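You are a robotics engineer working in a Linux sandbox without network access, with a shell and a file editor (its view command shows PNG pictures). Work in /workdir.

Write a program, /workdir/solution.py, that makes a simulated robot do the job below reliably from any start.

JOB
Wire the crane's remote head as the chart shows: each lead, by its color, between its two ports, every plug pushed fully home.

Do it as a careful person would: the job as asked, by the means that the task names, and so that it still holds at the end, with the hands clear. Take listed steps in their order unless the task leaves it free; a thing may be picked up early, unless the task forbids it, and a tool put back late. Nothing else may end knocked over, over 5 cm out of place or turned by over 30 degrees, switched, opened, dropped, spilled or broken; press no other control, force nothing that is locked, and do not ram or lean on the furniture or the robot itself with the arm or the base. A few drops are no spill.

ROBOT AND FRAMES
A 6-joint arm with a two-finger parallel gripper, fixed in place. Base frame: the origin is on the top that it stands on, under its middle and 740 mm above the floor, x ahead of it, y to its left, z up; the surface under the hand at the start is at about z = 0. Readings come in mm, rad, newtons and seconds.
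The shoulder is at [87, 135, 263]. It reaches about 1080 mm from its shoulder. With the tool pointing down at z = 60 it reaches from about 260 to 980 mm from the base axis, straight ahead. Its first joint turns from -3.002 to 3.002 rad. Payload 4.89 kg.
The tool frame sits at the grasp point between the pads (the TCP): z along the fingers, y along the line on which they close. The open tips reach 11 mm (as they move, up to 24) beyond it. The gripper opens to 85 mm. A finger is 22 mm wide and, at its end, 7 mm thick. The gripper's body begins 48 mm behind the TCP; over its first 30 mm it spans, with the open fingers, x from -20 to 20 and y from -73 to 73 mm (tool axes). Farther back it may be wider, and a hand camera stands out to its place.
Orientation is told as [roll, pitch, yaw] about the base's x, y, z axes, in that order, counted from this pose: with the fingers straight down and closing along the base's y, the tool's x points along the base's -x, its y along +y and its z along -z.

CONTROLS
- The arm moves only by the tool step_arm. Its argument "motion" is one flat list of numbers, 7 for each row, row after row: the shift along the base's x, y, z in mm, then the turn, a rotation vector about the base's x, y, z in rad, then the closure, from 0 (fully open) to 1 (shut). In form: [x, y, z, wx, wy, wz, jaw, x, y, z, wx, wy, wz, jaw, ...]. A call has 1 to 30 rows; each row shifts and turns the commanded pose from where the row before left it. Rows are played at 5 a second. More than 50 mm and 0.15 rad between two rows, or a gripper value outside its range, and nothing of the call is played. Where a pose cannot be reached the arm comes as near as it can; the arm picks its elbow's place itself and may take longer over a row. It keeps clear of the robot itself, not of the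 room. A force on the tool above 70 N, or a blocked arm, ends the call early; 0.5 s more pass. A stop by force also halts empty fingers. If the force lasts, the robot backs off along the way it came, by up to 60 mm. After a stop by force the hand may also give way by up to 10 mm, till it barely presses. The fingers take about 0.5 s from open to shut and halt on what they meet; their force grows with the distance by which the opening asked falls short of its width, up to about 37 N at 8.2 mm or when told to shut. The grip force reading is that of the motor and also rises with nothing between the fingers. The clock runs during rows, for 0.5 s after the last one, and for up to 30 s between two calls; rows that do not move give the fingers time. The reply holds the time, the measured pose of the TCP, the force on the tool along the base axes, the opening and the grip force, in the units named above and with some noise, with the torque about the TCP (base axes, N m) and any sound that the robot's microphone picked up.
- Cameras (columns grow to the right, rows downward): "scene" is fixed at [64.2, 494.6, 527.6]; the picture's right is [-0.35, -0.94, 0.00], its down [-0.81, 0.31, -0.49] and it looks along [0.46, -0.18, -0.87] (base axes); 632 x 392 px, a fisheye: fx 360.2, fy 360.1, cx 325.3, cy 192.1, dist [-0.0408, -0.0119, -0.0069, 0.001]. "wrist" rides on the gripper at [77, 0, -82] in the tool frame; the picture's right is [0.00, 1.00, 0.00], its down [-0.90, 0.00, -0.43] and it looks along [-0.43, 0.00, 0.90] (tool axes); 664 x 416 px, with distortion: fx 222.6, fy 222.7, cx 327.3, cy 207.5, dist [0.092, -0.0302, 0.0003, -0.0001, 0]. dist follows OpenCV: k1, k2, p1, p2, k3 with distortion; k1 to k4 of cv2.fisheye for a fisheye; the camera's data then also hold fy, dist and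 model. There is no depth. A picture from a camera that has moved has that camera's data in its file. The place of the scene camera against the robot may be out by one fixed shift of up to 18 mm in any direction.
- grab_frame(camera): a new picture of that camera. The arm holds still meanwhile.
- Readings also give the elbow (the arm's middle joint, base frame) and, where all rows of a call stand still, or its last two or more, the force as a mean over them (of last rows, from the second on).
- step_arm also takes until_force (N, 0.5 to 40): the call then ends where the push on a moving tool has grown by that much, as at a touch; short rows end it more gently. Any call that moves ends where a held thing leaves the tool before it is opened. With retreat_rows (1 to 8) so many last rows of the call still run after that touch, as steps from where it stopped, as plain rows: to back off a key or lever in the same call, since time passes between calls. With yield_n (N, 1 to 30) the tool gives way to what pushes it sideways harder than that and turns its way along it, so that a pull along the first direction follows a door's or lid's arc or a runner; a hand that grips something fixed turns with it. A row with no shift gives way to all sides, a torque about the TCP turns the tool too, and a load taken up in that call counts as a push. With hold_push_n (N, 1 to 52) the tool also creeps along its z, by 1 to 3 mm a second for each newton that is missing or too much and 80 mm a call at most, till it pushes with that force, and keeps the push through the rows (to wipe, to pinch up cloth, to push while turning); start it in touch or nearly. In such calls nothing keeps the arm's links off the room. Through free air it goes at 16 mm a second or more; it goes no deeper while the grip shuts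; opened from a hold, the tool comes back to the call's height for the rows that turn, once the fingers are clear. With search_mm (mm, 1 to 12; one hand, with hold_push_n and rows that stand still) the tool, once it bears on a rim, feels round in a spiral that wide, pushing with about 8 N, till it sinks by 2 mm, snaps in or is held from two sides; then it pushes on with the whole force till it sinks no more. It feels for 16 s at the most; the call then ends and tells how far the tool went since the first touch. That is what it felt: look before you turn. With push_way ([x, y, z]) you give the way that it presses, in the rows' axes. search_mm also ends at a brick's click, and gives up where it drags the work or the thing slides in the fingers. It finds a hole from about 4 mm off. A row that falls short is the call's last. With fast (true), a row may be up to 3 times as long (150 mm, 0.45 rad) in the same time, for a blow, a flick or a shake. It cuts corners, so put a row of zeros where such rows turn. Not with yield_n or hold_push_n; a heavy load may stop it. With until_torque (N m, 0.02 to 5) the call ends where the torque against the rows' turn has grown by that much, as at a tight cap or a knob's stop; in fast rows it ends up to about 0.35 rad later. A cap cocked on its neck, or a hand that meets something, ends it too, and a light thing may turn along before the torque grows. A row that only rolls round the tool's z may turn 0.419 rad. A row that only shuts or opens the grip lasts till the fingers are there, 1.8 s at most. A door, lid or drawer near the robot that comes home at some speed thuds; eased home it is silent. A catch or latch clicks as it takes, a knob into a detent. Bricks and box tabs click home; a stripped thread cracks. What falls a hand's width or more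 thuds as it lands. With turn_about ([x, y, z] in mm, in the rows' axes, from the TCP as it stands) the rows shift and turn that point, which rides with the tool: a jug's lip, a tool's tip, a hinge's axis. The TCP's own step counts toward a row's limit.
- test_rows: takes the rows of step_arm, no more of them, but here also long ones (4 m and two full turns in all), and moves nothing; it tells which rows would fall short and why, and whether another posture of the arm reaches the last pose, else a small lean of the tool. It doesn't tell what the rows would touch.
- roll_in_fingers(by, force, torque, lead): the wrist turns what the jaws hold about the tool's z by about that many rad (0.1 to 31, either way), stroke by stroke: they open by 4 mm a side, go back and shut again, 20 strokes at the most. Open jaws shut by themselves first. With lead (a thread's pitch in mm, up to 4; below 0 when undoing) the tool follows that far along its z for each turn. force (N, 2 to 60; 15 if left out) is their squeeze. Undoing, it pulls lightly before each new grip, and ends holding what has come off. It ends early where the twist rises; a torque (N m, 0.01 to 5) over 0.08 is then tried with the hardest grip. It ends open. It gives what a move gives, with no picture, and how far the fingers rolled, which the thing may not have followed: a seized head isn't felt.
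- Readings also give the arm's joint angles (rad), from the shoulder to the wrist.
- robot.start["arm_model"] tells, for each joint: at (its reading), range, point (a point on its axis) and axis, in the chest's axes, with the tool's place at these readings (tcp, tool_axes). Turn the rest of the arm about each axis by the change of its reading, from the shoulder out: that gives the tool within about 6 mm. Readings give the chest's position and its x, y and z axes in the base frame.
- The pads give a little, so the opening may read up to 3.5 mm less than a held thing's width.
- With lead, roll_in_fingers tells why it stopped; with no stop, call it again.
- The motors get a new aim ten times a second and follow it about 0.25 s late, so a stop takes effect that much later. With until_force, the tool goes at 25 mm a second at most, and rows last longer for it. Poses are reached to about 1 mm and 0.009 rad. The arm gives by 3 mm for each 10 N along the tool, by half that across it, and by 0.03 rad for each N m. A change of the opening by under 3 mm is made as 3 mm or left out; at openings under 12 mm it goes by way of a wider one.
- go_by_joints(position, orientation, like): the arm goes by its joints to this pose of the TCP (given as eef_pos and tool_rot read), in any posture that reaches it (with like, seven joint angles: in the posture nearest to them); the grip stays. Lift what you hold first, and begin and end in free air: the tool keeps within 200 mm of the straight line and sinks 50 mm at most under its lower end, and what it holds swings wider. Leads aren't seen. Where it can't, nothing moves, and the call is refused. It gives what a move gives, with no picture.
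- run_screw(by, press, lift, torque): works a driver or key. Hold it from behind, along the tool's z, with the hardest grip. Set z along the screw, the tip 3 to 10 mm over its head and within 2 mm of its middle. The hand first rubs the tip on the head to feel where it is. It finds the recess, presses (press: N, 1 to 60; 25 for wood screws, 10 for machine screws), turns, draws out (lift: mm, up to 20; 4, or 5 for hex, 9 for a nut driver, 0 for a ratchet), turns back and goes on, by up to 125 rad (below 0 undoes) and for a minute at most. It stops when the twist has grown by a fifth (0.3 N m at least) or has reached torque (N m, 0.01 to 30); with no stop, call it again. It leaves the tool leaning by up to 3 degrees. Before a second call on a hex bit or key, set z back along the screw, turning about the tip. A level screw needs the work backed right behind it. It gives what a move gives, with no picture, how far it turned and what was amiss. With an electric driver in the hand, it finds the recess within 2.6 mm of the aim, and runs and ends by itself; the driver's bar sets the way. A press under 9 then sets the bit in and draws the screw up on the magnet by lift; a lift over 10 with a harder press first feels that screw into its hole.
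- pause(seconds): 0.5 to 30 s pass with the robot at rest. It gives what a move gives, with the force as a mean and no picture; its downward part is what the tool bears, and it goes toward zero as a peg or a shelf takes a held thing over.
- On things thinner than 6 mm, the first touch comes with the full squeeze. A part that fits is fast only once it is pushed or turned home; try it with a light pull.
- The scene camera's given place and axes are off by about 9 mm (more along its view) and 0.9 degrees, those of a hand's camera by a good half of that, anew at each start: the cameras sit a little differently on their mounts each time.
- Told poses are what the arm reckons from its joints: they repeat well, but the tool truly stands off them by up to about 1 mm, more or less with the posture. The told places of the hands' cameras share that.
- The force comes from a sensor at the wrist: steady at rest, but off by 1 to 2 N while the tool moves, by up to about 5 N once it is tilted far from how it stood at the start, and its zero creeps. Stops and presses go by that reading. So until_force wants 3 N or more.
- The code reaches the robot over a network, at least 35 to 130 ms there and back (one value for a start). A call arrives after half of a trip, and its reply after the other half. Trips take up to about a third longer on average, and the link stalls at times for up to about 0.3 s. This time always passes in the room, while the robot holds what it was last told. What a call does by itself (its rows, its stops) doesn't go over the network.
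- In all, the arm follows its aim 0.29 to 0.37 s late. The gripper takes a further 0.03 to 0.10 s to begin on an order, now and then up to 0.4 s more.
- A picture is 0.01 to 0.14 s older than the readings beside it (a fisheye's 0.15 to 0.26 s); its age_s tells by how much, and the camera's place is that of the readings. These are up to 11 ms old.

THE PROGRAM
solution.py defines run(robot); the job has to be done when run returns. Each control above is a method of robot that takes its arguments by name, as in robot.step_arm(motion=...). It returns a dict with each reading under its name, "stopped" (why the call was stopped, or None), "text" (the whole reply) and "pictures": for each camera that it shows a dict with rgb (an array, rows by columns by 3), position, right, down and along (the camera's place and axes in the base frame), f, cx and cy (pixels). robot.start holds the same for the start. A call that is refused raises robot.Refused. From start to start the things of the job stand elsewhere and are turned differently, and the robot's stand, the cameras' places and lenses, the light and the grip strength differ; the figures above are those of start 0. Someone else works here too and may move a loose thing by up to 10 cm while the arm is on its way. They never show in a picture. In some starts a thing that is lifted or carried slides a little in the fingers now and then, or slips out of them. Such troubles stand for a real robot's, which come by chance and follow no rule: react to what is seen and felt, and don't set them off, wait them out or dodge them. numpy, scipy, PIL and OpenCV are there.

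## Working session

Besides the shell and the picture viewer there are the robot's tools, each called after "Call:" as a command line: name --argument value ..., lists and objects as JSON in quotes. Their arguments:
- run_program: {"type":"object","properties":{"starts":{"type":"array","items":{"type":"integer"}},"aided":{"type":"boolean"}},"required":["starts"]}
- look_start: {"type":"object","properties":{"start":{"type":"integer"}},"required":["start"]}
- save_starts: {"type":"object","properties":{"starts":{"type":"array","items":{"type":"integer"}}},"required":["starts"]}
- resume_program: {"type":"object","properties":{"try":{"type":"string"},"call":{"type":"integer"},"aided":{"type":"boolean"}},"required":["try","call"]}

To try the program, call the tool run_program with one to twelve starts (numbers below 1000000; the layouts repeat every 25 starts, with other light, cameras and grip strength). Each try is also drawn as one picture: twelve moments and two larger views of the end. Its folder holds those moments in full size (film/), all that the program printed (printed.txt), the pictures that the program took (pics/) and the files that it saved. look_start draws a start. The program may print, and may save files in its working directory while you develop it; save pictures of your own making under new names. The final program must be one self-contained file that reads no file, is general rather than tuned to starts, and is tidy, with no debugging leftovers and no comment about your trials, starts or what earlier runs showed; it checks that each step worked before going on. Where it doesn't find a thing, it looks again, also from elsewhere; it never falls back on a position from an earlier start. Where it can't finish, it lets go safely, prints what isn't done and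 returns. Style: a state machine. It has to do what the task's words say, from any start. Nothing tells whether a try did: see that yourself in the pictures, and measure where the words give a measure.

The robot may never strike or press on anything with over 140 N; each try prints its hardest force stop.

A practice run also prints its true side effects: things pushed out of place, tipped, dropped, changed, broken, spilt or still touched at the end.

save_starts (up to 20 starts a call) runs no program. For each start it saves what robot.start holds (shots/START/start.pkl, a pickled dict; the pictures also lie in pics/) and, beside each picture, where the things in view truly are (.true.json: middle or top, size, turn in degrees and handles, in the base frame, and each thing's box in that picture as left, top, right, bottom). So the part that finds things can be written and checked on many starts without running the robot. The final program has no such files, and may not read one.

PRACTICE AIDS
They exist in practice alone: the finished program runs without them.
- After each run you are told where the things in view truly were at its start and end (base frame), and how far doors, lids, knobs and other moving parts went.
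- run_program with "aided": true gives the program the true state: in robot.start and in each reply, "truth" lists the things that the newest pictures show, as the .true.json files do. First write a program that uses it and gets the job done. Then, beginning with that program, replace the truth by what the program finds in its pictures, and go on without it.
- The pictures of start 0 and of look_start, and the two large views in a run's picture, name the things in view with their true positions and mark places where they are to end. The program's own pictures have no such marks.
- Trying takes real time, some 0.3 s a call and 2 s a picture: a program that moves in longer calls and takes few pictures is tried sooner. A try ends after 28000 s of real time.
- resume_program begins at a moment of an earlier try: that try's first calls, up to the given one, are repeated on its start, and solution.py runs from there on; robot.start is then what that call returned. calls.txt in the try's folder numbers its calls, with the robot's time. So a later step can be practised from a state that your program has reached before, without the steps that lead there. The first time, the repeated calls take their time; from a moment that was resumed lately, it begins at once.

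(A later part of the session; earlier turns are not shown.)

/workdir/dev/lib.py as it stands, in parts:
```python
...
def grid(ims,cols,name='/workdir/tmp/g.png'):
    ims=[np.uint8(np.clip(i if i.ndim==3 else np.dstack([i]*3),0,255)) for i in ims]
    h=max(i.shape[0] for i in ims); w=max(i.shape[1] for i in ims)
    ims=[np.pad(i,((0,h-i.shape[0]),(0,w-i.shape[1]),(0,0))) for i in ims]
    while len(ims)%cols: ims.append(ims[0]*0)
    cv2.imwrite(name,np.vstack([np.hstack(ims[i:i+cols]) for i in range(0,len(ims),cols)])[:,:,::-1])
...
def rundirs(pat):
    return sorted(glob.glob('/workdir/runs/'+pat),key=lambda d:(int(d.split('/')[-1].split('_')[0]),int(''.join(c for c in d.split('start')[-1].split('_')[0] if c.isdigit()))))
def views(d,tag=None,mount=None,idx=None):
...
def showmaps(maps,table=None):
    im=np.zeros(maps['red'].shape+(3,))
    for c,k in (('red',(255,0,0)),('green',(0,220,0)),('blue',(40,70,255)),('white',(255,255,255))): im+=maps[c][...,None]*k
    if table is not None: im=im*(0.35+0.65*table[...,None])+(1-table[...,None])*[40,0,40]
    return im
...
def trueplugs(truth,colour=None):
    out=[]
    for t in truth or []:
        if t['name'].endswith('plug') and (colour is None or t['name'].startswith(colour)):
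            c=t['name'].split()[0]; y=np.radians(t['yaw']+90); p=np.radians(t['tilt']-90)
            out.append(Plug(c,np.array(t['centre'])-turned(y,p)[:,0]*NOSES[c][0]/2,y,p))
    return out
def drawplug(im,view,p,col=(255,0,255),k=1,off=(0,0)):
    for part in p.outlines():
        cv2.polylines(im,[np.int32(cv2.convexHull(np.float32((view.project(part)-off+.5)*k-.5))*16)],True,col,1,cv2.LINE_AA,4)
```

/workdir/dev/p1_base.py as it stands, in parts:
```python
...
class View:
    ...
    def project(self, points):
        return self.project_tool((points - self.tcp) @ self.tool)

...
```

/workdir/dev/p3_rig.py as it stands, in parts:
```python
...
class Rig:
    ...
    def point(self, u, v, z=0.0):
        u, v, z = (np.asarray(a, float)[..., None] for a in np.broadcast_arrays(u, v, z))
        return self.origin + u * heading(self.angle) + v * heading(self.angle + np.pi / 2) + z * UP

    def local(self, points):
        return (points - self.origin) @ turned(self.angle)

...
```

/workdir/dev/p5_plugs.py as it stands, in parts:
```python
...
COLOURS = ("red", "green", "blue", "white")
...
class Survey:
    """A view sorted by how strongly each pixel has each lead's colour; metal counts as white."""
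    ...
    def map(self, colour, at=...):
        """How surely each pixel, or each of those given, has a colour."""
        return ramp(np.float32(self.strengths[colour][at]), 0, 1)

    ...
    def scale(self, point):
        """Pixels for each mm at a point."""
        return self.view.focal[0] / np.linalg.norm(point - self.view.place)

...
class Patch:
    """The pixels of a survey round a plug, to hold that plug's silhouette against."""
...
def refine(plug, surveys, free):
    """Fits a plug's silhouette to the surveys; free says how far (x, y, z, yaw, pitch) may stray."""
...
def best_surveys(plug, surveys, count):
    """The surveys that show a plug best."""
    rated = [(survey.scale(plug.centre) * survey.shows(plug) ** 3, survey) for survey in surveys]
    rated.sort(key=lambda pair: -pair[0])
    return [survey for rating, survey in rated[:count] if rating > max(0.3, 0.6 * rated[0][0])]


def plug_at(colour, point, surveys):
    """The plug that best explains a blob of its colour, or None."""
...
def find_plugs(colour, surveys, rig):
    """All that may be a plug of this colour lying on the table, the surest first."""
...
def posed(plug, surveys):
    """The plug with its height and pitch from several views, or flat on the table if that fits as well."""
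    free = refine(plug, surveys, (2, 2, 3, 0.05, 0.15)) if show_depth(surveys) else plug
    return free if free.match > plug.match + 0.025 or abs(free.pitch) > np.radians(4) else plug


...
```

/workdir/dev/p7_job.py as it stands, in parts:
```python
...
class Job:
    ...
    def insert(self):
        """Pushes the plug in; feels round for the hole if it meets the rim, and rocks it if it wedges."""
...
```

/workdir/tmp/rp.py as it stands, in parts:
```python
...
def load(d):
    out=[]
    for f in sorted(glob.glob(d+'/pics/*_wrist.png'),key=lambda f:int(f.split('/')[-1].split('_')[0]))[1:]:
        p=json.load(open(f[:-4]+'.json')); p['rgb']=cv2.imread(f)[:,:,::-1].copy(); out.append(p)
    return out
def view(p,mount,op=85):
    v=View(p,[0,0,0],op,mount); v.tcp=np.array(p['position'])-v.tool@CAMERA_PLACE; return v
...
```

View /workdir/tmp/g1.png

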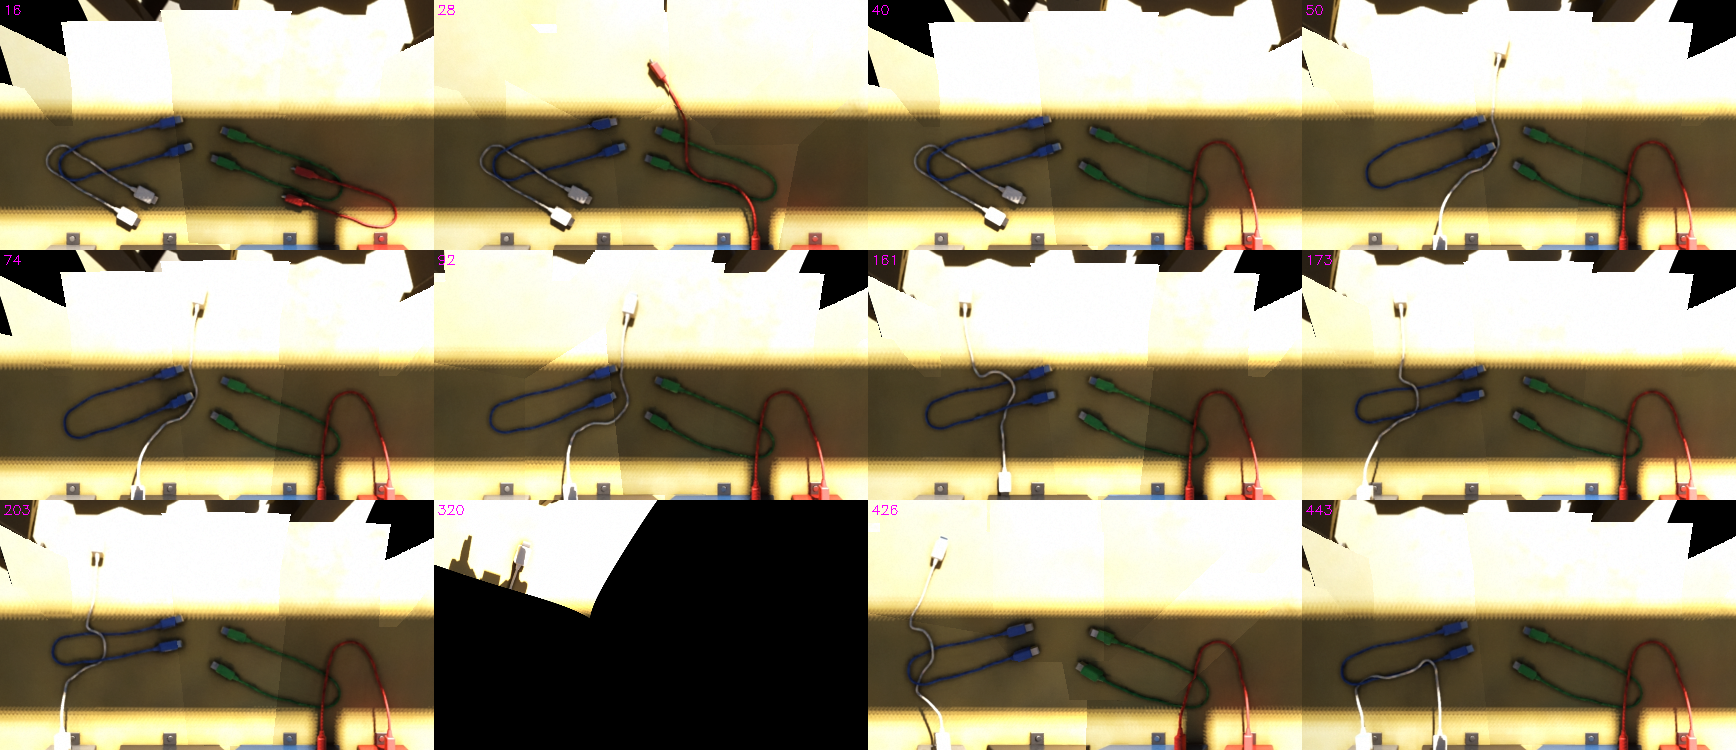

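View /workdir/tmp/g2.png

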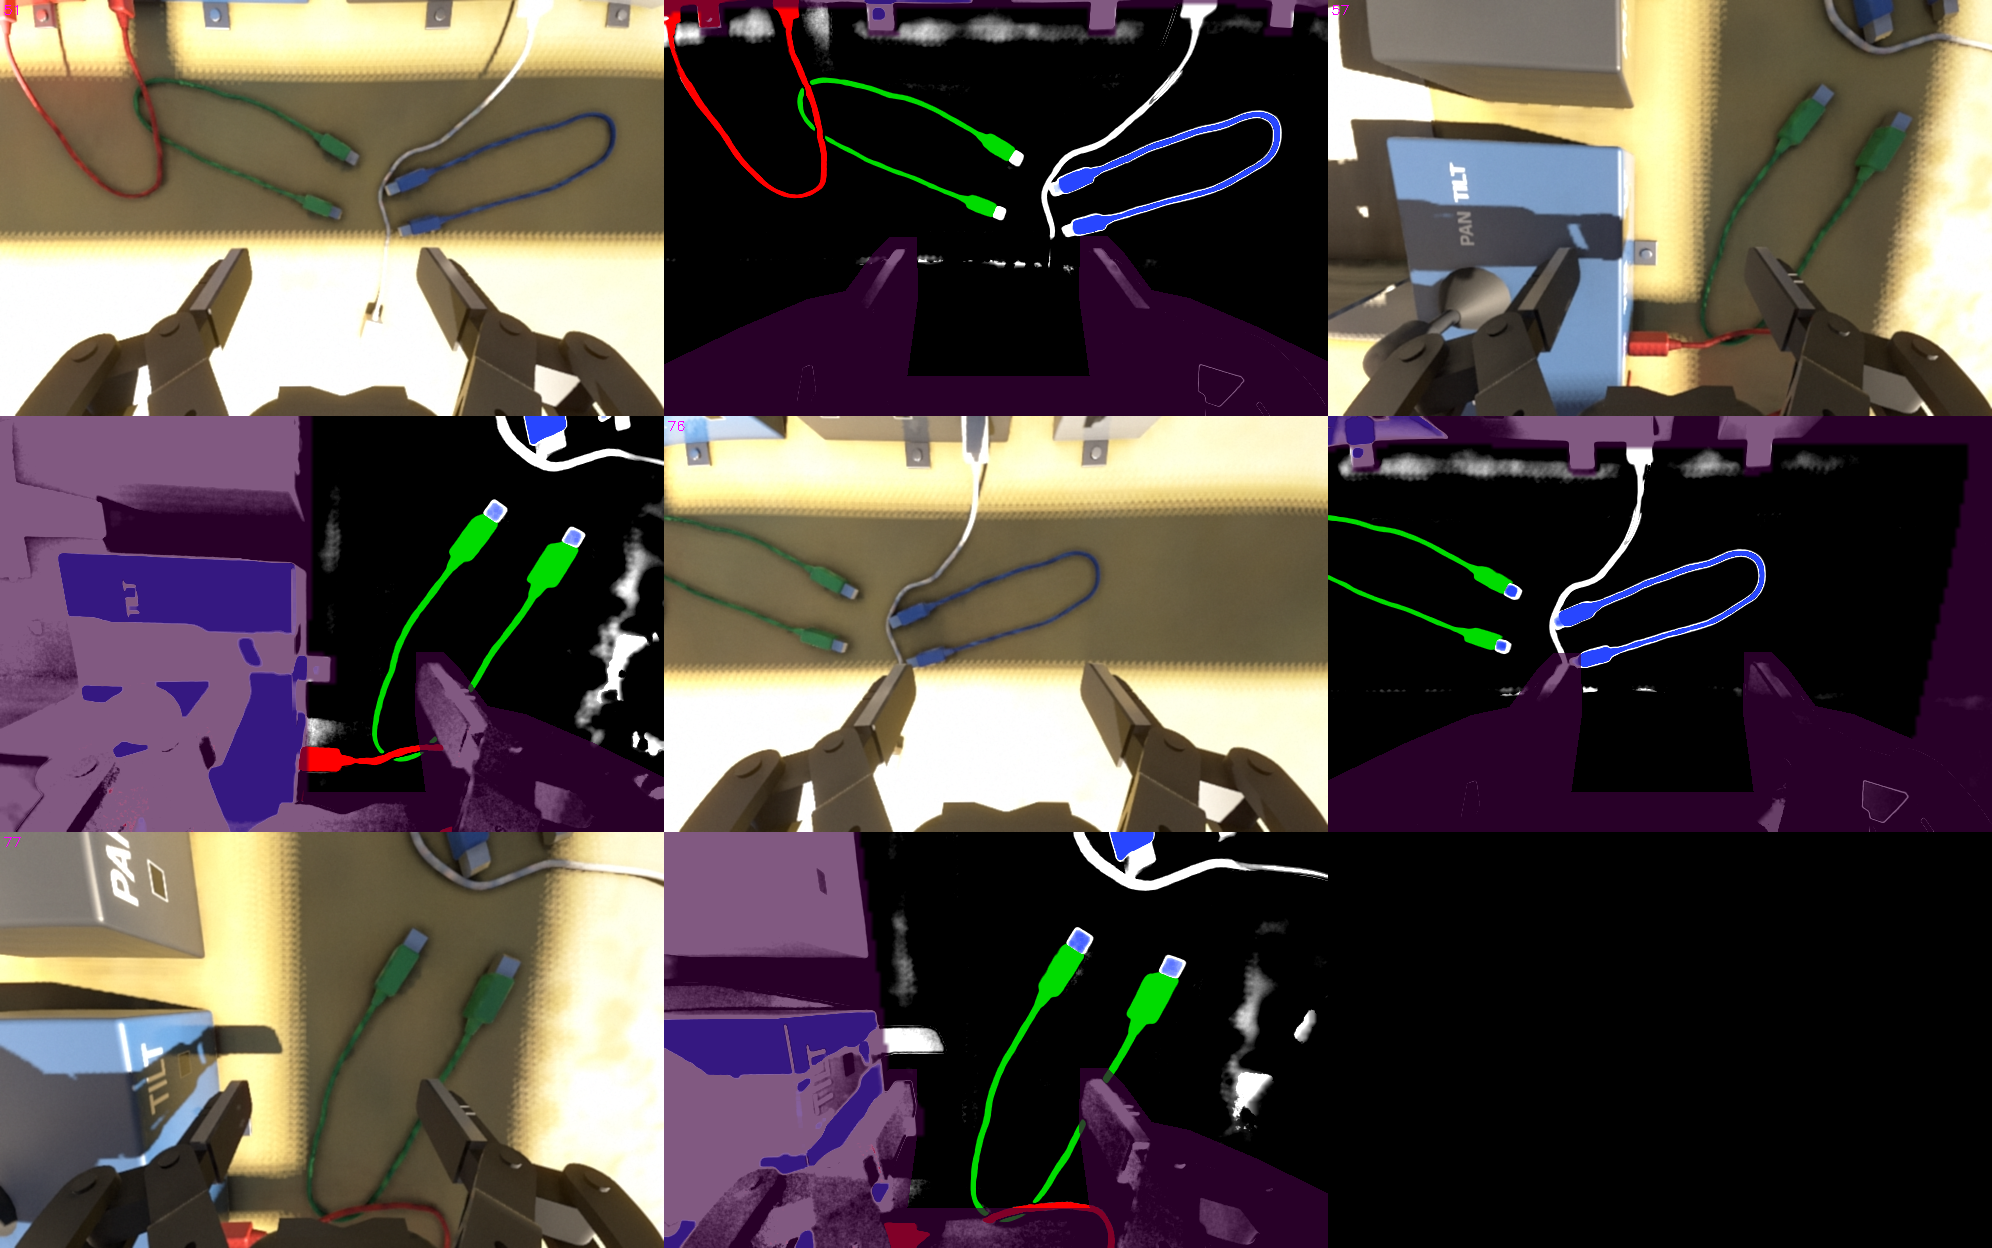

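```bash
cd /workdir && cat tmp/rp.py; cat dev/lib.py | head -80; cat > tmp/a602.py <<'E'
import sys; sys.path.insert(0,'/workdir')
from tmp.rp import *
d='/workdir/runs/082_start602'; P=load(d); o,a,m=pickle.load(open(d+'/cal.pkl','rb')); rig=Rig(o,a)
V=[view(p,m) for p in P]
def kind(v):
    u,w,z=rig.local(v.place)
    return 'S' if 240<z<300 else 'o'
S=[]
for i in range(50,443):
    if kind(V[i])!='S': continue
    u,w,z=rig.local(V[i].place)
    main=abs(w-130)<25 and min(abs(u+290),abs(u-70))<15
    if main and (len(S)>=3): S=[]
    S.append(Survey(V[i],rig))
    if len(S)>=3 and kind(V[i+1])!='S':
        print(i,len(S),'at(%.0f,%.0f)'%(u,w),' '.join('(%.0f,%.0f)%.2f'%(*rig.local(p.centre)[:2],p.match) for p in find_plugs('white',S,rig)[:7]))
E
python tmp/a602.py
```

```text
import sys,time,resource; sys.path.insert(0,'/workdir')
from dev.lib import *
def load(d):
    out=[]
    for f in sorted(glob.glob(d+'/pics/*_wrist.png'),key=lambda f:int(f.split('/')[-1].split('_')[0]))[1:]:
        p=json.load(open(f[:-4]+'.json')); p['rgb']=cv2.imread(f)[:,:,::-1].copy(); out.append(p)
    return out
def view(p,mount,op=85):
    v=View(p,[0,0,0],op,mount); v.tcp=np.array(p['position'])-v.tool@CAMERA_PLACE; return v
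def calib(P):
    mount=np.zeros(6); rig,sc=find_rig([view(p,mount) for p in P[4:6]])
    V=[view(p,mount) for p in P[6:16]]
    for vs,ms in ((V[:3],(40,12)),(V,(10,4))):
        for m in ms: rig,seen=fit_rig(vs,rig,mount,m)
    return rig,mount
rss=lambda: resource.getrusage(resource.RUSAGE_SELF).ru_maxrss//1024
if __name__=='__main__':
    print(rss()); P=load('/workdir/runs/046_start310'); print(rss()); rig,mount=calib(P); print(rig,mount,rss())
    S=[Survey(view(p,mount),rig) for p in P[-15:]]; print(rss())
    print({k:(v.dtype,v.nbytes>>10) for k,v in {**S[0].strengths,'t':S[0].table,'b':S[0].bare}.items()})
    t=time.time(); f=plug_at('blue',np.array([509,-461,7.]),S[-3:]); print(f,time.time()-t,rss())
    f=posed(f,S[-3:]); print(f,time.time()-t,rss())
    pickle.dump((rig.origin,rig.angle,mount),open('/workdir/tmp/c310.pkl','wb'))
import glob,os,pickle,sys
for _f in sorted(glob.glob('/workdir/dev/p[0-9]*.py')):
    exec(compile(open(_f).read(),_f,'exec'))
def oldviews(d):
    out=[]
    for f in sorted(glob.glob(f'{d}/e*.pkl'),key=lambda f:int(f.split('/e')[-1][:-4])):
        o=pickle.load(open(f,'rb'))
        if 'wrist' in o['pictures']:
            v=View(o['pictures']['wrist'],o['reading']['eef_pos'],o['reading']['grip_width'],np.zeros(6)); v.truth=o.get('truth'); out.append(v)
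    return out
def grid(ims,cols,name='/workdir/tmp/g.png'):
    ims=[np.uint8(np.clip(i if i.ndim==3 else np.dstack([i]*3),0,255)) for i in ims]
    h=max(i.shape[0] for i in ims); w=max(i.shape[1] for i in ims)
    ims=[np.pad(i,((0,h-i.shape[0]),(0,w-i.shape[1]),(0,0))) for i in ims]
    while len(ims)%cols: ims.append(ims[0]*0)
    cv2.imwrite(name,np.vstack([np.hstack(ims[i:i+cols]) for i in range(0,len(ims),cols)])[:,:,::-1])
def label(im,t,y=14):
    im=np.ascontiguousarray(np.uint8(np.clip(im if im.ndim==3 else np.dstack([im]*3),0,255))); cv2.putText(im,str(t),(3,y),0,0.45,(255,0,255),1); return im
class Rec:
    """dev wrapper: logs each picture's readings and truth"""
    def __init__(s,robot):
        s.r=robot; s.start=robot.start; s.Refused=robot.Refused; s.last=robot.start; s.meta=[]; s.tag=''; s.truth=robot.start.get('truth'); s.calls=0; s.mount=np.zeros(6); s.log=open('moves.txt','w')
    def step_arm(s,**k):
        o=s.r.step_arm(**k); s.last=o; s.calls+=1
        ex=[l for l in o['text'].split('\n') if l.startswith(('heard','the tool went','mean force','out of reach'))]
        print(s.calls,s.tag,'t',o['time'],len(k['motion'])//7,{a:b for a,b in k.items() if a!='motion'},o['eef_pos'],o['tool_rot'],'F',o['contact_force'],'w',o['grip_width'],o['grip_force'],'q7',o['joint angles'][-1],(o['stopped'] or '')[:90],ex,file=s.log,flush=True)
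        return o
    def __getattr__(s,n):
        f=getattr(s.r,n)
        def g(**k):
            s.calls+=1; o=f(**k); print(s.calls,n,o['text'][:150].replace('\n',' '),file=s.log,flush=True); return o
        return g
    def grab_frame(s,camera):
        o=s.r.grab_frame(camera=camera); s.calls+=1
        s.truth=o.get('truth')
        if camera=='wrist':
            s.meta.append(dict(tag=s.tag,tcp=s.last['eef_pos'],opening=s.last['grip_width'],truth=s.truth,call=s.calls,mount=np.array(s.mount)))
            pickle.dump(s.meta,open('meta.pkl','wb'))
            print(s.calls,'PIC',len(s.meta)-1,s.tag,file=s.log,flush=True)
        return o
import json
def rundirs(pat):
    return sorted(glob.glob('/workdir/runs/'+pat),key=lambda d:(int(d.split('/')[-1].split('_')[0]),int(''.join(c for c in d.split('start')[-1].split('_')[0] if c.isdigit()))))
def views(d,tag=None,mount=None,idx=None):
    meta=pickle.load(open(d+'/meta.pkl','rb')); fs=sorted(glob.glob(d+'/pics/*_wrist.png'),key=lambda f:int(f.split('/')[-1].split('_')[0]))[-len(meta):]
    out=[]
    for i,(m,f) in enumerate(zip(meta,fs)):
        if tag is not None and not m['tag'].startswith(tag): continue
        if idx is not None and i not in idx: continue
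        p=json.load(open(f[:-4]+'.json')); p['rgb']=cv2.imread(f)[:,:,::-1].copy()
        v=View(p,m['tcp'],m['opening'],m.get('mount',np.zeros(6)) if mount is None else mount); v.truth=m['truth']; v.tag=m['tag']; v.file=f; v.told=np.array(p['position']); v.i=i; out.append(v)
    return out
def showmaps(maps,table=None):
    im=np.zeros(maps['red'].shape+(3,))
    for c,k in (('red',(255,0,0)),('green',(0,220,0)),('blue',(40,70,255)),('white',(255,255,255))): im+=maps[c][...,None]*k
    if table is not None: im=im*(0.35+0.65*table[...,None])+(1-table[...,None])*[40,0,40]
    return im
def dataset():
    C=pickle.load(open('/workdir/tmp/cal.pkl','rb'))
    return [(d,Rig(o,a),m) for d,(o,a,m) in C.items() if not d.endswith('23')]
def trueplugs(truth,colour=None):
    out=[]
    for t in truth or []:
        if t['name'].endswith('plug') and (colour is None or t['name'].startswith(colour)):
            c=t['name'].split()[0]; y=np.radians(t['yaw']+90); p=np.radians(t['tilt']-90)
            out.append(Plug(c,np.array(t['centre'])-turned(y,p)[:,0]*NOSES[c][0]/2,y,p))
    return out
def drawplug(im,view,p,col=(255,0,255),k=1,off=(0,0)):
    for part in p.outlines():
        cv2.polylines(im,[np.int32(cv2.convexHull(np.float32((view.project(part)-off+.5)*k-.5))*16)],True,col,1,cv2.LINE_AA,4)
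52 3 at(74,133) (123,25)0.80 (-115,25)0.76 (212,27)0.72 (-42,28)0.71 (195,27)0.65 (-177,176)0.50 (62,19)0.46
76 3 at(-288,133) (-40,28)0.68 (123,25)0.66 (-107,25)0.59 (-340,24)0.53 (190,28)0.52 (-177,175)0.50 (-293,12)0.40
81 5 at(-427,132) (-338,24)0.75 (-40,28)0.68 (123,25)0.66 (-107,25)0.59 (190,28)0.52 (-177,175)0.50 (-192,223)0.38
88 9 at(177,114) (-338,24)0.75 (217,26)0.66 (124,24)0.64 (-35,27)0.59 (-107,25)0.59 (-177,175)0.50 (192,26)0.44
96 5 at(-426,133) (-342,24)0.73 (-116,27)0.62 (189,26)0.54 (-41,28)0.53 (-143,27)0.52 (61,17)0.51 (-183,29)0.42
103 9 at(177,113) (-342,24)0.73 (-116,27)0.62 (-41,28)0.53 (-143,27)0.52 (62,16)0.50 (-183,29)0.42 (175,23)0.39
124 3 at(73,132) (-115,25)0.75 (-40,28)0.75 (119,25)0.73 (215,27)0.68 (195,28)0.65 (-141,27)0.63 (-296,17)0.50
138 5 at(-426,133) (-115,25)0.75 (-40,28)0.75 (119,25)0.73 (-337,25)0.71 (215,27)0.68 (195,28)0.65 (-352,24)0.64
145 9 at(176,113) (-35,27)0.77 (-115,25)0.75 (124,24)0.72 (-337,25)0.71 (218,26)0.69 (194,26)0.65 (-352,24)0.64
163 3 at(73,131) (-275,24)0.91 (-117,25)0.72 (118,26)0.64 (-335,24)0.64 (-41,28)0.61 (-267,205)0.45 (-210,218)0.34
175 3 at(73,132) (123,25)0.78 (-114,24)0.76 (-41,28)0.75 (208,28)0.70 (195,26)0.68 (-416,12)0.65 (-321,193)0.45
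187 9 at(177,113) (-114,24)0.76 (-44,28)0.75 (214,27)0.67 (123,24)0.66 (195,26)0.63 (-322,192)0.47 (-342,352)0.46
198 5 at(-396,303) (214,26)0.78 (123,25)0.74 (-343,356)0.68 (193,26)0.66 (-118,26)0.65 (-36,28)0.64 (-332,21)0.62
205 3 at(73,132) (-114,26)0.75 (-327,24)0.73 (-243,29)0.67 (121,26)0.66 (-43,28)0.65 (-408,19)0.57 (192,25)0.57
217 9 at(177,113) (-114,26)0.75 (-329,24)0.69 (-243,29)0.67 (-43,28)0.65 (123,24)0.57 (-408,19)0.57 (193,25)0.54
229 3 at(74,131) (-115,25)0.72 (123,25)0.72 (-43,28)0.67 (-330,23)0.66 (-372,200)0.55 (-407,21)0.53 (61,22)0.43
238 3 at(73,132) (-113,25)0.77 (123,25)0.74 (-329,24)0.69 (-43,28)0.67 (-413,17)0.57 (-375,202)0.55 (190,28)0.51
253 9 at(177,114) (-113,25)0.77 (125,24)0.67 (-43,28)0.67 (-331,23)0.54 (-247,24)0.46 (-373,201)0.43 (188,25)0.41
262 3 at(73,134) (-41,28)0.76 (119,26)0.75 (-105,25)0.75 (195,28)0.67 (-327,24)0.67 (210,29)0.65 (-411,16)0.64
271 6 at(-427,132) (-41,28)0.76 (119,26)0.75 (-105,25)0.75 (-329,24)0.69 (195,28)0.67 (210,29)0.65 (-244,29)0.64
277 9 at(176,113) (-44,28)0.76 (-105,25)0.75 (-329,24)0.69 (123,25)0.67 (215,26)0.65 (-244,29)0.64 (193,26)0.62
295 9 at(177,113) (-330,24)0.67 (-44,28)0.66 (123,24)0.62 (-116,26)0.61 (214,26)0.60 (-32,28)0.59 (135,25)0.52
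307 3 at(-287,131) (217,26)0.79 (122,25)0.78 (-40,29)0.75 (-112,25)0.75 (-328,23)0.65 (194,28)0.64 (-239,29)0.47
319 9 at(177,113) (-329,24)0.77 (-112,25)0.75 (-363,343)0.61 (-34,28)0.59 (123,25)0.56 (215,26)0.53 (-239,29)0.47
331 3 at(74,132) (124,26)0.77 (-114,26)0.76 (-325,23)0.74 (-42,28)0.73 (211,27)0.73 (194,26)0.64 (-409,19)0.62
349 9 at(177,113) (-114,26)0.76 (-329,24)0.74 (-42,28)0.73 (128,25)0.71 (212,26)0.69 (195,26)0.59 (-179,29)0.58
367 6 at(-426,132) (214,26)0.74 (-326,24)0.73 (123,24)0.68 (194,27)0.67 (-119,25)0.62 (-44,28)0.55 (62,18)0.48
373 9 at(177,112) (215,26)0.73 (-326,24)0.73 (123,24)0.69 (-119,25)0.62 (189,25)0.60 (-44,28)0.55 (-371,185)0.48
394 9 at(177,113) (217,26)0.74 (126,25)0.70 (-117,25)0.62 (-41,28)0.54 (192,25)0.53 (-392,343)0.47 (-369,184)0.47
403 3 at(73,131) (214,26)0.77 (-40,28)0.75 (-115,25)0.74 (121,25)0.74 (195,27)0.66 (-410,18)0.55 (61,17)0.38
415 9 at(177,113) (215,25)0.76 (-115,25)0.74 (-42,28)0.74 (124,24)0.69 (195,26)0.61 (-393,350)0.56 (-245,28)0.48
422 3 at(74,133) (-114,26)0.77 (-329,24)0.75 (120,26)0.72 (-42,28)0.68 (-151,28)0.63 (192,28)0.59 (-371,271)0.50
431 9 at(177,113) (-114,26)0.77 (-330,24)0.77 (-42,28)0.68 (-151,28)0.63 (123,25)0.62 (-392,350)0.59 (-251,26)0.48
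```

```bash
cd /workdir && python tmp/seq.py 082_start602 p 155,156,157,158,159,160; cp tmp/g.png tmp/g1.png; python - <<'E'
calls=[l.split() for l in open('/workdir/runs/082_start602/calls.txt')]
G=[int(c[0]) for c in calls if c[-1]=='grab_frame']
print(G[155:162])
print(' '.join('%s:%s:%s'%(c[0],c[1],c[-1][:4]) for c in calls[G[157]-2:G[158]+1]))
E
```

```text
[516, 518, 520, 533, 535, 537, 554]
519:823.8:step 520:823.9:grab 521:824.4:test 522:827.5:step 523:829.8:step 524:831.0:step 525:832.9:step 526:834.2:step 527:835.8:step 528:837.6:step 529:839.6:step 530:840.9:step 531:842.8:step 532:845.7:step 533:845.8:grab 534:847.4:step
```

View /workdir/tmp/g1.png

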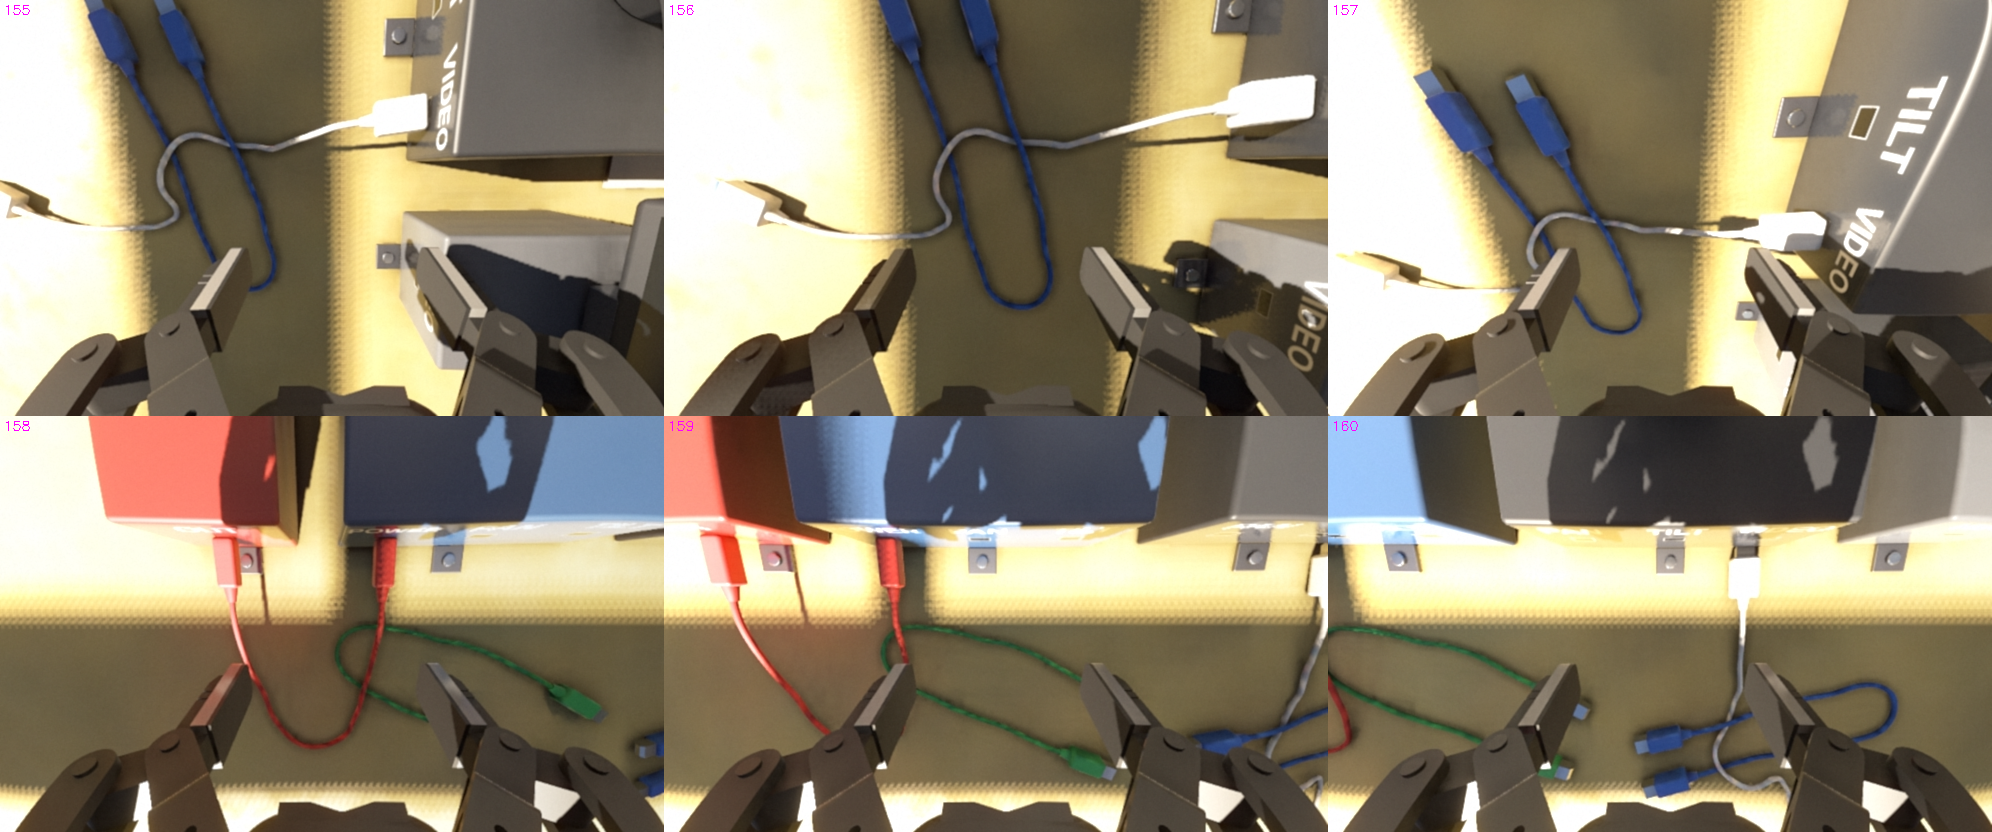

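```bash
cd /workdir && nproc; free -g | head -2; ls runs | wc -l; ls runs/*/meta.pkl | wc -l; ls runs/*/cal.pkl | wc -l; du -sh runs; cat > tmp/sh1.py <<'E'
import sys; sys.path.insert(0,'/workdir')
from tmp.rp import *
from multiprocessing import Pool
cv2.setNumThreads(1)
def feats(p,S):
    s=best_surveys(p,S,1)
    if not s: return None
    s=s[0]; pt=Patch(s,p,3.5)
    at=pt.pixels[:,1],pt.pixels[:,0]
    if len(at[0])<5: return None
    st=np.float32(s.strengths['white'][at]); core=np.hypot(*(pt.pixels-s.view.project(p.centre)).T)<7*s.scale(p.centre)
    lev=np.percentile(np.r_[0,st[core]],60)
    b=cv2.GaussianBlur(np.log(np.float32(s.view.rgb[...,2])+12),(0,0),0.8)
    g=np.hypot(*np.gradient(b))[at]
    d=np.abs(b-cv2.GaussianBlur(b,(0,0),2.5))[at]
    return lev,np.percentile(g,90),np.percentile(g,75),np.percentile(d,90),np.percentile(d,75)
def job(d):
    try:
        o,a,m=pickle.load(open(d+'/cal.pkl','rb')); rig=Rig(o,a); V=views(d,'SURVEY',m)
    except Exception as e: return []
    out=[]
    for k in range(0,min(len(V)-2,15),3):
        X=V[k:k+3]
        if X[0].truth is None: continue
        S=[Survey(v,rig) for v in X]; T=[q for v in X for q in trueplugs(v.truth,'white')]
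        for p in find_plugs('white',S,rig):
            if p.match<0.5: continue
            f=feats(p,S)
            if f is None: continue
            e=min([np.linalg.norm((p.centre-q.centre)[:2]) for q in T if q.centre[2]<30]+[999]); e2=min([np.linalg.norm((p.centre-q.centre)[:2]) for q in T if q.centre[2]>=30]+[999])
            out.append((d.split('/')[-1],X[0].i,*rig.local(p.centre)[:2],p.match,e,e2,*f))
    return out
if __name__=='__main__':
    D=[d for d in rundirs('*') if os.path.exists(d+'/meta.pkl') and os.path.exists(d+'/cal.pkl')]
    print(len(D))
    with Pool(int(sys.argv[1])) as p: R=sum(p.map(job,D,1),[])
    pickle.dump(R,open('/workdir/tmp/sh1.pkl','wb')); print(len(R))
E
time timeout 560 python tmp/sh1.py $(nproc)
```

```text
2
               total        used        free      shared  buff/cache   available
Mem:               3           0           3           0           0           3
313
196
182
13G	runs
171
783
real	3m7.434s
user	6m0.977s
sys	0m2.088s
```

```bash
cd /workdir && cat > tmp/sh2.py <<'E'
import sys; sys.path.insert(0,'/workdir')
from tmp.sh1 import *
R=pickle.load(open('tmp/sh1.pkl','rb')); A=np.array([r[2:] for r in R])
T=A[:,3]<12; Sd=~T&(A[:,4]<50); F=~T&~Sd
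print(T.sum(),Sd.sum(),F.sum())
for k,n in enumerate('match e e2 lev g90 g75 d90 d75'.split()):
    if n[0]=='e': continue
    print(n,'true',np.percentile(A[T,2+k],[0,0.5,2,10,50]).round(3),'false',np.percentile(A[F,2+k],[10,25,50,75,90,100]).round(3))
for r in sorted([r for r,t in zip(R,T) if t],key=lambda r:r[8])[:10]: print(r[0],r[1],np.round(r[2:],3))
print()
for r in sorted([r for r,t in zip(R,F) if t],key=lambda r:-r[4])[:25]: print(r[0],r[1],np.round(r[2:],3))
d='/workdir/runs/082_start602'; P=load(d); o,a,m=pickle.load(open(d+'/cal.pkl','rb')); rig=Rig(o,a)
for ii in ((50,51,52),(194,195,196,197,198),(203,204,205),range(410,416)):
    S=[Survey(view(P[i],m),rig) for i in ii]
    for p in find_plugs('white',S,rig)[:7]: print(ii[0],rig.local(p.centre)[:2].round(),round(p.match,2),np.round(feats(p,S),3))
E
python - <<'E'
import numpy as np; np.set_printoptions(suppress=True,linewidth=200)
exec(open('/workdir/tmp/sh2.py').read())
E
```

```text
572 0 211
match true [0.569 0.637 0.696 0.813 0.876] false [0.524 0.583 0.615 0.711 0.768 0.818]
lev true [0.318 0.697 0.76  1.205 1.35 ] false [0.    0.292 0.841 1.315 1.333 1.6  ]
g90 true [0.121 0.137 0.189 0.231 0.295] false [0.014 0.06  0.223 0.28  0.338 0.455]
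g75 true [0.037 0.047 0.082 0.103 0.133] false [0.006 0.011 0.038 0.155 0.21  0.33 ]
d90 true [0.123 0.126 0.179 0.212 0.266] false [0.02  0.207 0.243 0.292 0.318 0.445]
d75 true [0.047 0.065 0.092 0.113 0.152] false [0.007 0.027 0.106 0.151 0.22  0.338]
044_start213 16 [-127.896  239.521    0.698    2.603  999.       1.333    0.121    0.037    0.123    0.061]
044_start213 26 [-128.435  239.447    0.691    2.362  999.       1.333    0.13     0.046    0.127    0.064]
043_start213 16 [-127.996  238.982    0.682    1.892  999.       1.333    0.132    0.039    0.125    0.066]
044_start213 35 [-127.565  239.198    0.694    2.479  999.       1.333    0.137    0.048    0.124    0.068]
040_start139 28 [-423.574   85.81     0.863    2.473  999.       1.6      0.142    0.084    0.134    0.075]
043_start213 26 [-128.341  239.132    0.609    1.949  999.       1.333    0.143    0.049    0.129    0.068]
043_start213 35 [-127.487  238.899    0.686    2.055  999.       1.333    0.148    0.05     0.127    0.069]
043_start208 45 [-167.987  363.082    0.623    2.715  362.719    1.333    0.156    0.052    0.186    0.047]
031_start24 51 [-424.179   51.931    0.88     2.054   49.19     1.407    0.158    0.083    0.138    0.07 ]
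081_start515 15 [-330.203   41.856    0.896    0.186   64.826    0.713    0.181    0.08     0.169    0.082]

081_start515 41 [ -0.44  308.768   0.818 999.    401.544   0.636   0.234   0.142   0.222   0.143]
037_start134 16 [-188.679  388.019    0.807  269.071  999.       1.22     0.352    0.022    0.293    0.152]
081_start515 31 [ -0.584 308.662   0.806 999.    401.367   0.842   0.23    0.14    0.215   0.142]
081_start515 22 [ -1.15  308.809   0.805 353.415 486.204   0.745   0.231   0.139   0.216   0.139]
081_start515 15 [ -0.913 308.492   0.803 423.521 486.204   0.824   0.228   0.142   0.213   0.142]
037_start134 26 [-192.655  396.814    0.795  276.54   999.       0.536    0.407    0.055    0.322    0.197]
081_start515 0 [ -0.9   308.572   0.788 463.772 486.922   0.903   0.231   0.146   0.218   0.142]
031_start17 52 [-96.292 370.929   0.786 999.    396.228   0.643   0.044   0.013   0.214   0.015]
040_start147 51 [-329.163  353.136    0.784  286.8    999.       1.333    0.059    0.026    0.18     0.026]
037_start134 54 [-190.248  396.252    0.783  999.     390.209    0.503    0.429    0.088    0.33     0.22 ]
031_start2 34 [-299.506  389.963    0.781  300.429  999.       0.796    0.059    0.012    0.217    0.031]
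037_start147 25 [-330.535  356.506    0.78   290.247  999.       1.333    0.053    0.021    0.182    0.023]
031_start17 16 [-97.385 372.695   0.777 189.779 999.      0.665   0.048   0.013   0.215   0.017]
037_start147 57 [-329.624  359.722    0.777  248.663  348.459    1.333    0.061    0.028    0.224    0.034]
040_start147 51 [-114.228  384.459    0.776  230.222  999.       1.333    0.041    0.002    0.108    0.024]
039_start147 35 [-333.075  357.293    0.775  292.617  999.       1.333    0.064    0.017    0.237    0.025]
037_start134 35 [-96.462 368.928   0.772 291.106 999.      1.177   0.046   0.008   0.199   0.01 ]
037_start147 16 [-327.638  357.029    0.772  288.542  999.       1.333    0.072    0.037    0.233    0.041]
039_start147 45 [-327.869  356.75     0.772  217.405  346.017    1.333    0.092    0.037    0.241    0.043]
040_start147 16 [-328.086  354.765    0.771  287.16   999.       1.333    0.072    0.036    0.241    0.04 ]
040_start147 24 [-326.857  357.366    0.768  288.107  999.       1.333    0.081    0.038    0.235    0.047]
039_start147 16 [-328.31   353.006    0.768  286.21   999.       1.333    0.052    0.025    0.204    0.031]
037_start134 45 [-190.802  387.59     0.767  268.094  421.286    1.333    0.257    0.013    0.28     0.104]
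037_start147 45 [-328.798  351.871    0.765  285.782  999.       1.333    0.053    0.027    0.2      0.029]
063_start360 21 [-299.208  321.71     0.764  999.     306.452    1.138    0.006    0.004    0.006    0.004]
50 [123.  25.] 0.8 [0.697 0.04  0.016 0.029 0.012]
50 [-115.   25.] 0.76 [0.635 0.013 0.009 0.008 0.005]
50 [212.  27.] 0.72 [0.614 0.013 0.01  0.009 0.006]
50 [-42.  28.] 0.71 [0.792 0.017 0.012 0.013 0.008]
50 [195.  27.] 0.65 [0.418 0.073 0.015 0.072 0.016]
50 [-177.  176.] 0.5 [1.312 0.321 0.215 0.319 0.213]Traceback (most recent call last):
  File "<stdin>", line 2, in <module>
  File "<string>", line 15, in <module>
    return _wrapfunc(a, 'round', decimals=decimals, out=out)
    return _wrapit(obj, method, *args, **kwds)
    result = getattr(arr, method)(*args, **kwds)
TypeError: unsupported operand type(s) for *: 'NoneType' and 'float'
```

```bash
cd /workdir && cat > tmp/a603.py <<'E'
import sys; sys.path.insert(0,'/workdir')
from tmp.sh1 import *
np.set_printoptions(suppress=True,linewidth=200)
d='/workdir/runs/082_start602'; P=load(d); o,a,m=pickle.load(open(d+'/cal.pkl','rb')); rig=Rig(o,a)
for ii in ((194,195,196,197,198),range(314,320),range(410,416),range(426,432),range(85,89),range(92,97)):
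    S=[Survey(view(P[i],m),rig) for i in ii]
    for p in find_plugs('white',S,rig):
        f=feats(p,S)
        if f and p.match>0.35 and (f[1]>.06 or rig.local(p.centre)[1]>60): print(ii[0],rig.local(p.centre)[:2].round(),round(p.match,2),np.round(f,3))
ims=[]
for i0,pt,g in ((199,(-343,356),202),(320,(-363,343),None),(416,(-393,350),419),(438,(-392,350),441)):
    S=[Survey(view(P[i],m),rig) for i in range(i0,i0+3)]
    p=plug_at('white',rig.point(*pt,7),S); p=p and posed(p,S); print(i0,p and (rig.local(p.centre).round(1),round(p.match,2),np.degrees(p.yaw).round(),p.on_side,p.pitch))
    if g:
        S.append(Survey(view(P[g],m,36),rig))
        for h in (0,np.pi):
            q=refine(replace(p,yaw=p.yaw+h),S[-1:],(2,2,0,.05,0)); print('   again',round(q.match,2),(q.centre-p.centre).round(1))
    for s in (S+S[-1:])[:4]:
        c=np.int32(s.view.project(rig.point(*pt,7))); c=np.clip(c,70,[664-70,416-70])
        for im in (s.view.rgb,showmaps({k:s.map(k) for k in COLOURS},s.table)):
            im=cv2.resize(np.uint8(np.clip(im,0,255))[c[1]-70:c[1]+70,c[0]-70:c[0]+70],None,fx=1.7,fy=1.7)
            if p: drawplug(im,s.view,p,k=1.7,off=c-70)
            ims.append(im)
grid(ims,8)
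E
python tmp/a603.py
```

```text
194 [-343.  356.] 0.68 [1.333 0.224 0.094 0.237 0.078]
194 [193.  26.] 0.66 [0.644 0.093 0.021 0.084 0.023]
194 [-349.  202.] 0.49 [1.6   0.27  0.201 0.297 0.218]
314 [-363.  343.] 0.61 [1.333 0.221 0.052 0.254 0.046]
410 [-393.  350.] 0.56 [0.688 0.216 0.06  0.242 0.068]
426 [-392.  350.] 0.59 [1.333 0.213 0.072 0.226 0.068]
85 [-176.  172.] 0.57 [1.6   0.282 0.19  0.3   0.187]
85 [-161.  353.] 0.39 [-0.295  0.212  0.036  0.23   0.048]
85 [-194.  224.] 0.37 [1.6   0.233 0.151 0.227 0.152]
92 [189.  26.] 0.54 [0.276 0.109 0.036 0.111 0.036]
199 (array([-343.2,  355.6,   11.1]), np.float64(0.79), np.float64(85.0), True, np.float64(0.0))
   again 0.41 [-0.9 -3.4  0. ]
   again 0.36 [-0.7 -3.8  0. ]
320 (array([-363.7,  342.9,    8.3]), np.float64(0.55), np.float64(74.0), True, np.float64(-0.07523468180419399))
416 (array([-392.1,  349.8,    9.8]), np.float64(0.66), np.float64(69.0), True, np.float64(-0.041799430445223475))
   again 0.0 [1.5 3.2 0. ]
   again 0.0 [3.4 8.  0. ]
438 (array([-392.1,  350.1,   10. ]), np.float64(0.66), np.float64(70.0), True, np.float64(-0.0036271718736236797))
   again 0.34 [-1.3 -2.6  0. ]
   again 0.31 [-1.4 -1.8  0. ]
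```

View /workdir/tmp/g.png

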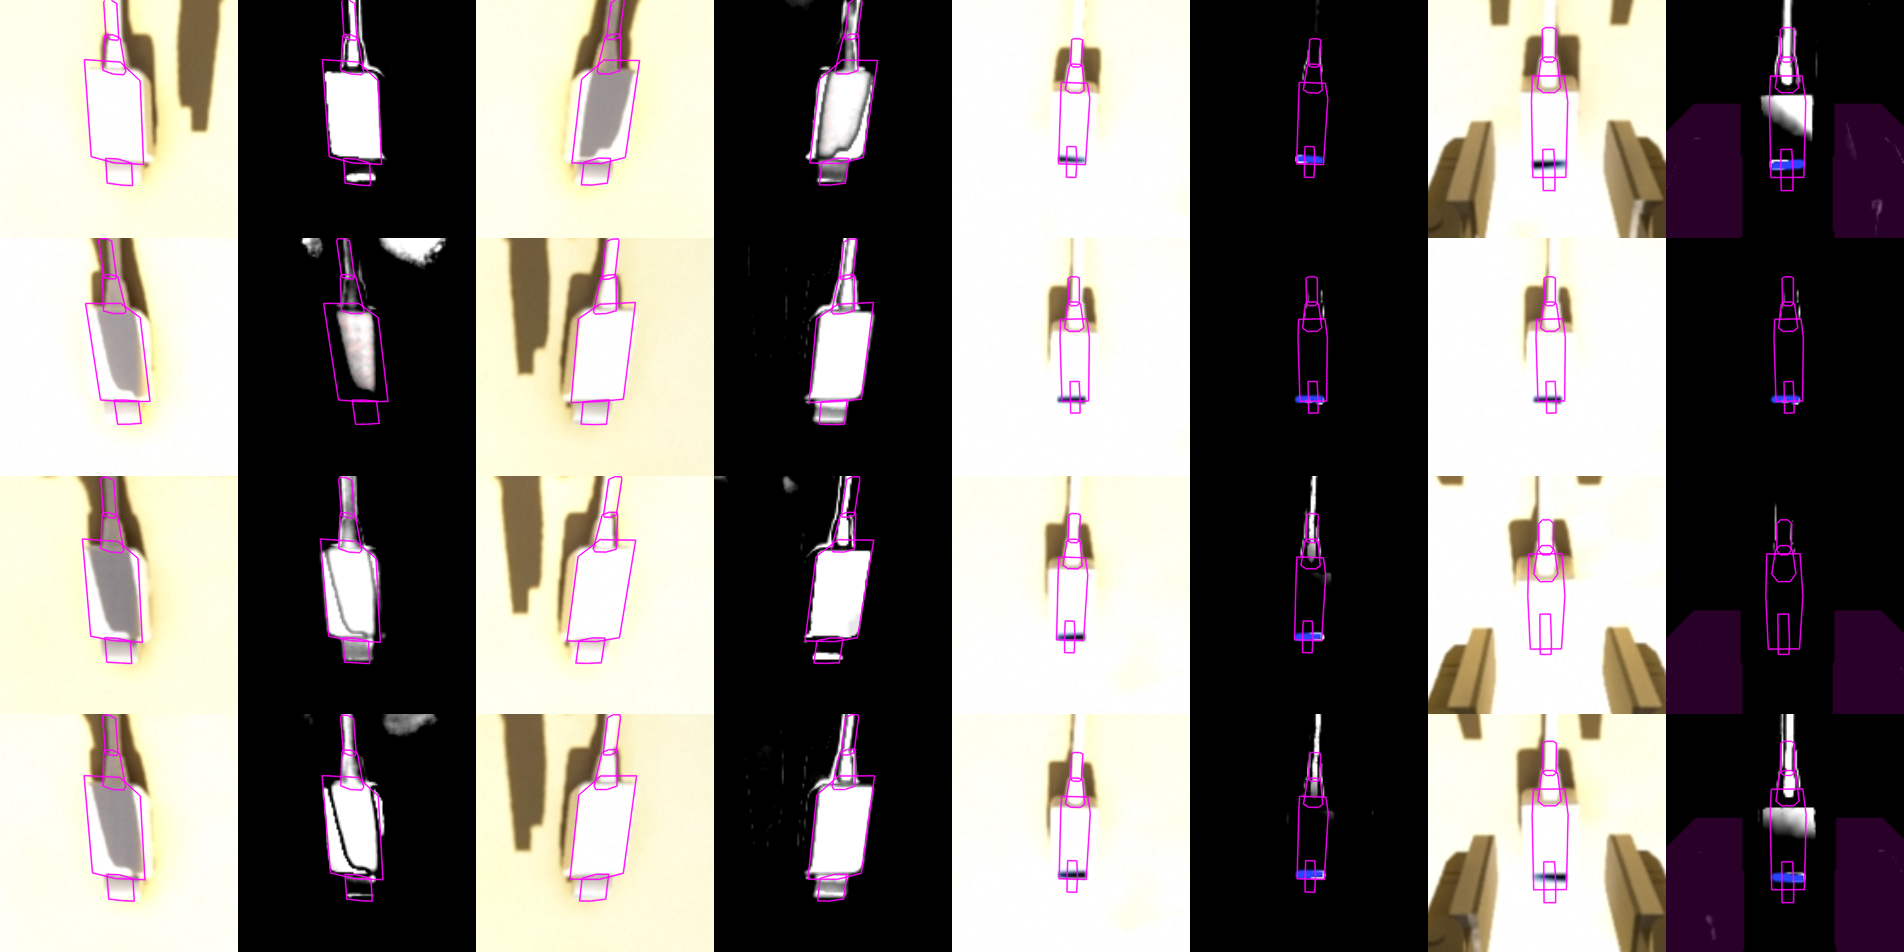

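```bash
cd /workdir && cat tmp/ed.py; cat tmp/e081.py | head -20; grep -n "def shows\|def find_plugs\|def look_again\|def lay(\|class Patch\|def stir" dev/p*.py
```

```text
class Ed:
    def __init__(s,f): s.f=f; s.s=open(f).read()
    def rep(s,a,b,new):
        i=s.s.index(a); j=s.s.index(b,i); s.s=s.s[:i]+new+s.s[j:]
    def sub(s,a,b):
        assert s.s.count(a)==1,(s.s.count(a),a); s.s=s.s.replace(a,b)
    def save(s): open(s.f,'w').write(s.s)
import sys; sys.path.insert(0,'/workdir')
from tmp.ed import Ed
e=Ed('dev/p5_plugs.py')
e.sub('''    """Stretches of cable round a point, on the table or over it, that all views agree on."""
''','''    """Stretches of cable round a point, on the table or over it, that all views agree on, if only faintly."""
''')
e.sub('''    for height in np.arange(2, 46, 4):
''','''    for level, height in product((0.4, 0.18), np.arange(2, 46, 4)):
''')
e.sub('''        shown, seen = np.moveaxis([[sample(layer, survey.view.project(grid)) > 0.4
                                    for layer in (survey.table, survey.map(colour))] for survey in surveys], 1, 0)
''','''        shown, seen = np.moveaxis([[sample(layer, survey.view.project(grid)) > least
                                    for layer, least in ((survey.table, 0.4), (survey.map(colour), level))]
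                                   for survey in surveys], 1, 0)
''')
e.sub("np.arctan2(ways[1, 1], ways[0, 1])))","np.arctan2(ways[1, 1], ways[0, 1]), match=level))")
e.save()
e=Ed('dev/p6_hand.py')
e.sub('''def cable_grasps(stretches, near):
    """Grasps on stretches of cable, each with what speaks against it."""
dev/p5_plugs.py:140:    def shows(self, plug):
dev/p5_plugs.py:157:class Patch:
dev/p5_plugs.py:248:def find_plugs(colour, surveys, rig):
dev/p7_job.py:272:    def stir(self, colours):
dev/p7_job.py:401:    def look_again(self):
dev/p7_job.py:504:    def lay(self, spot, angles, height):
```

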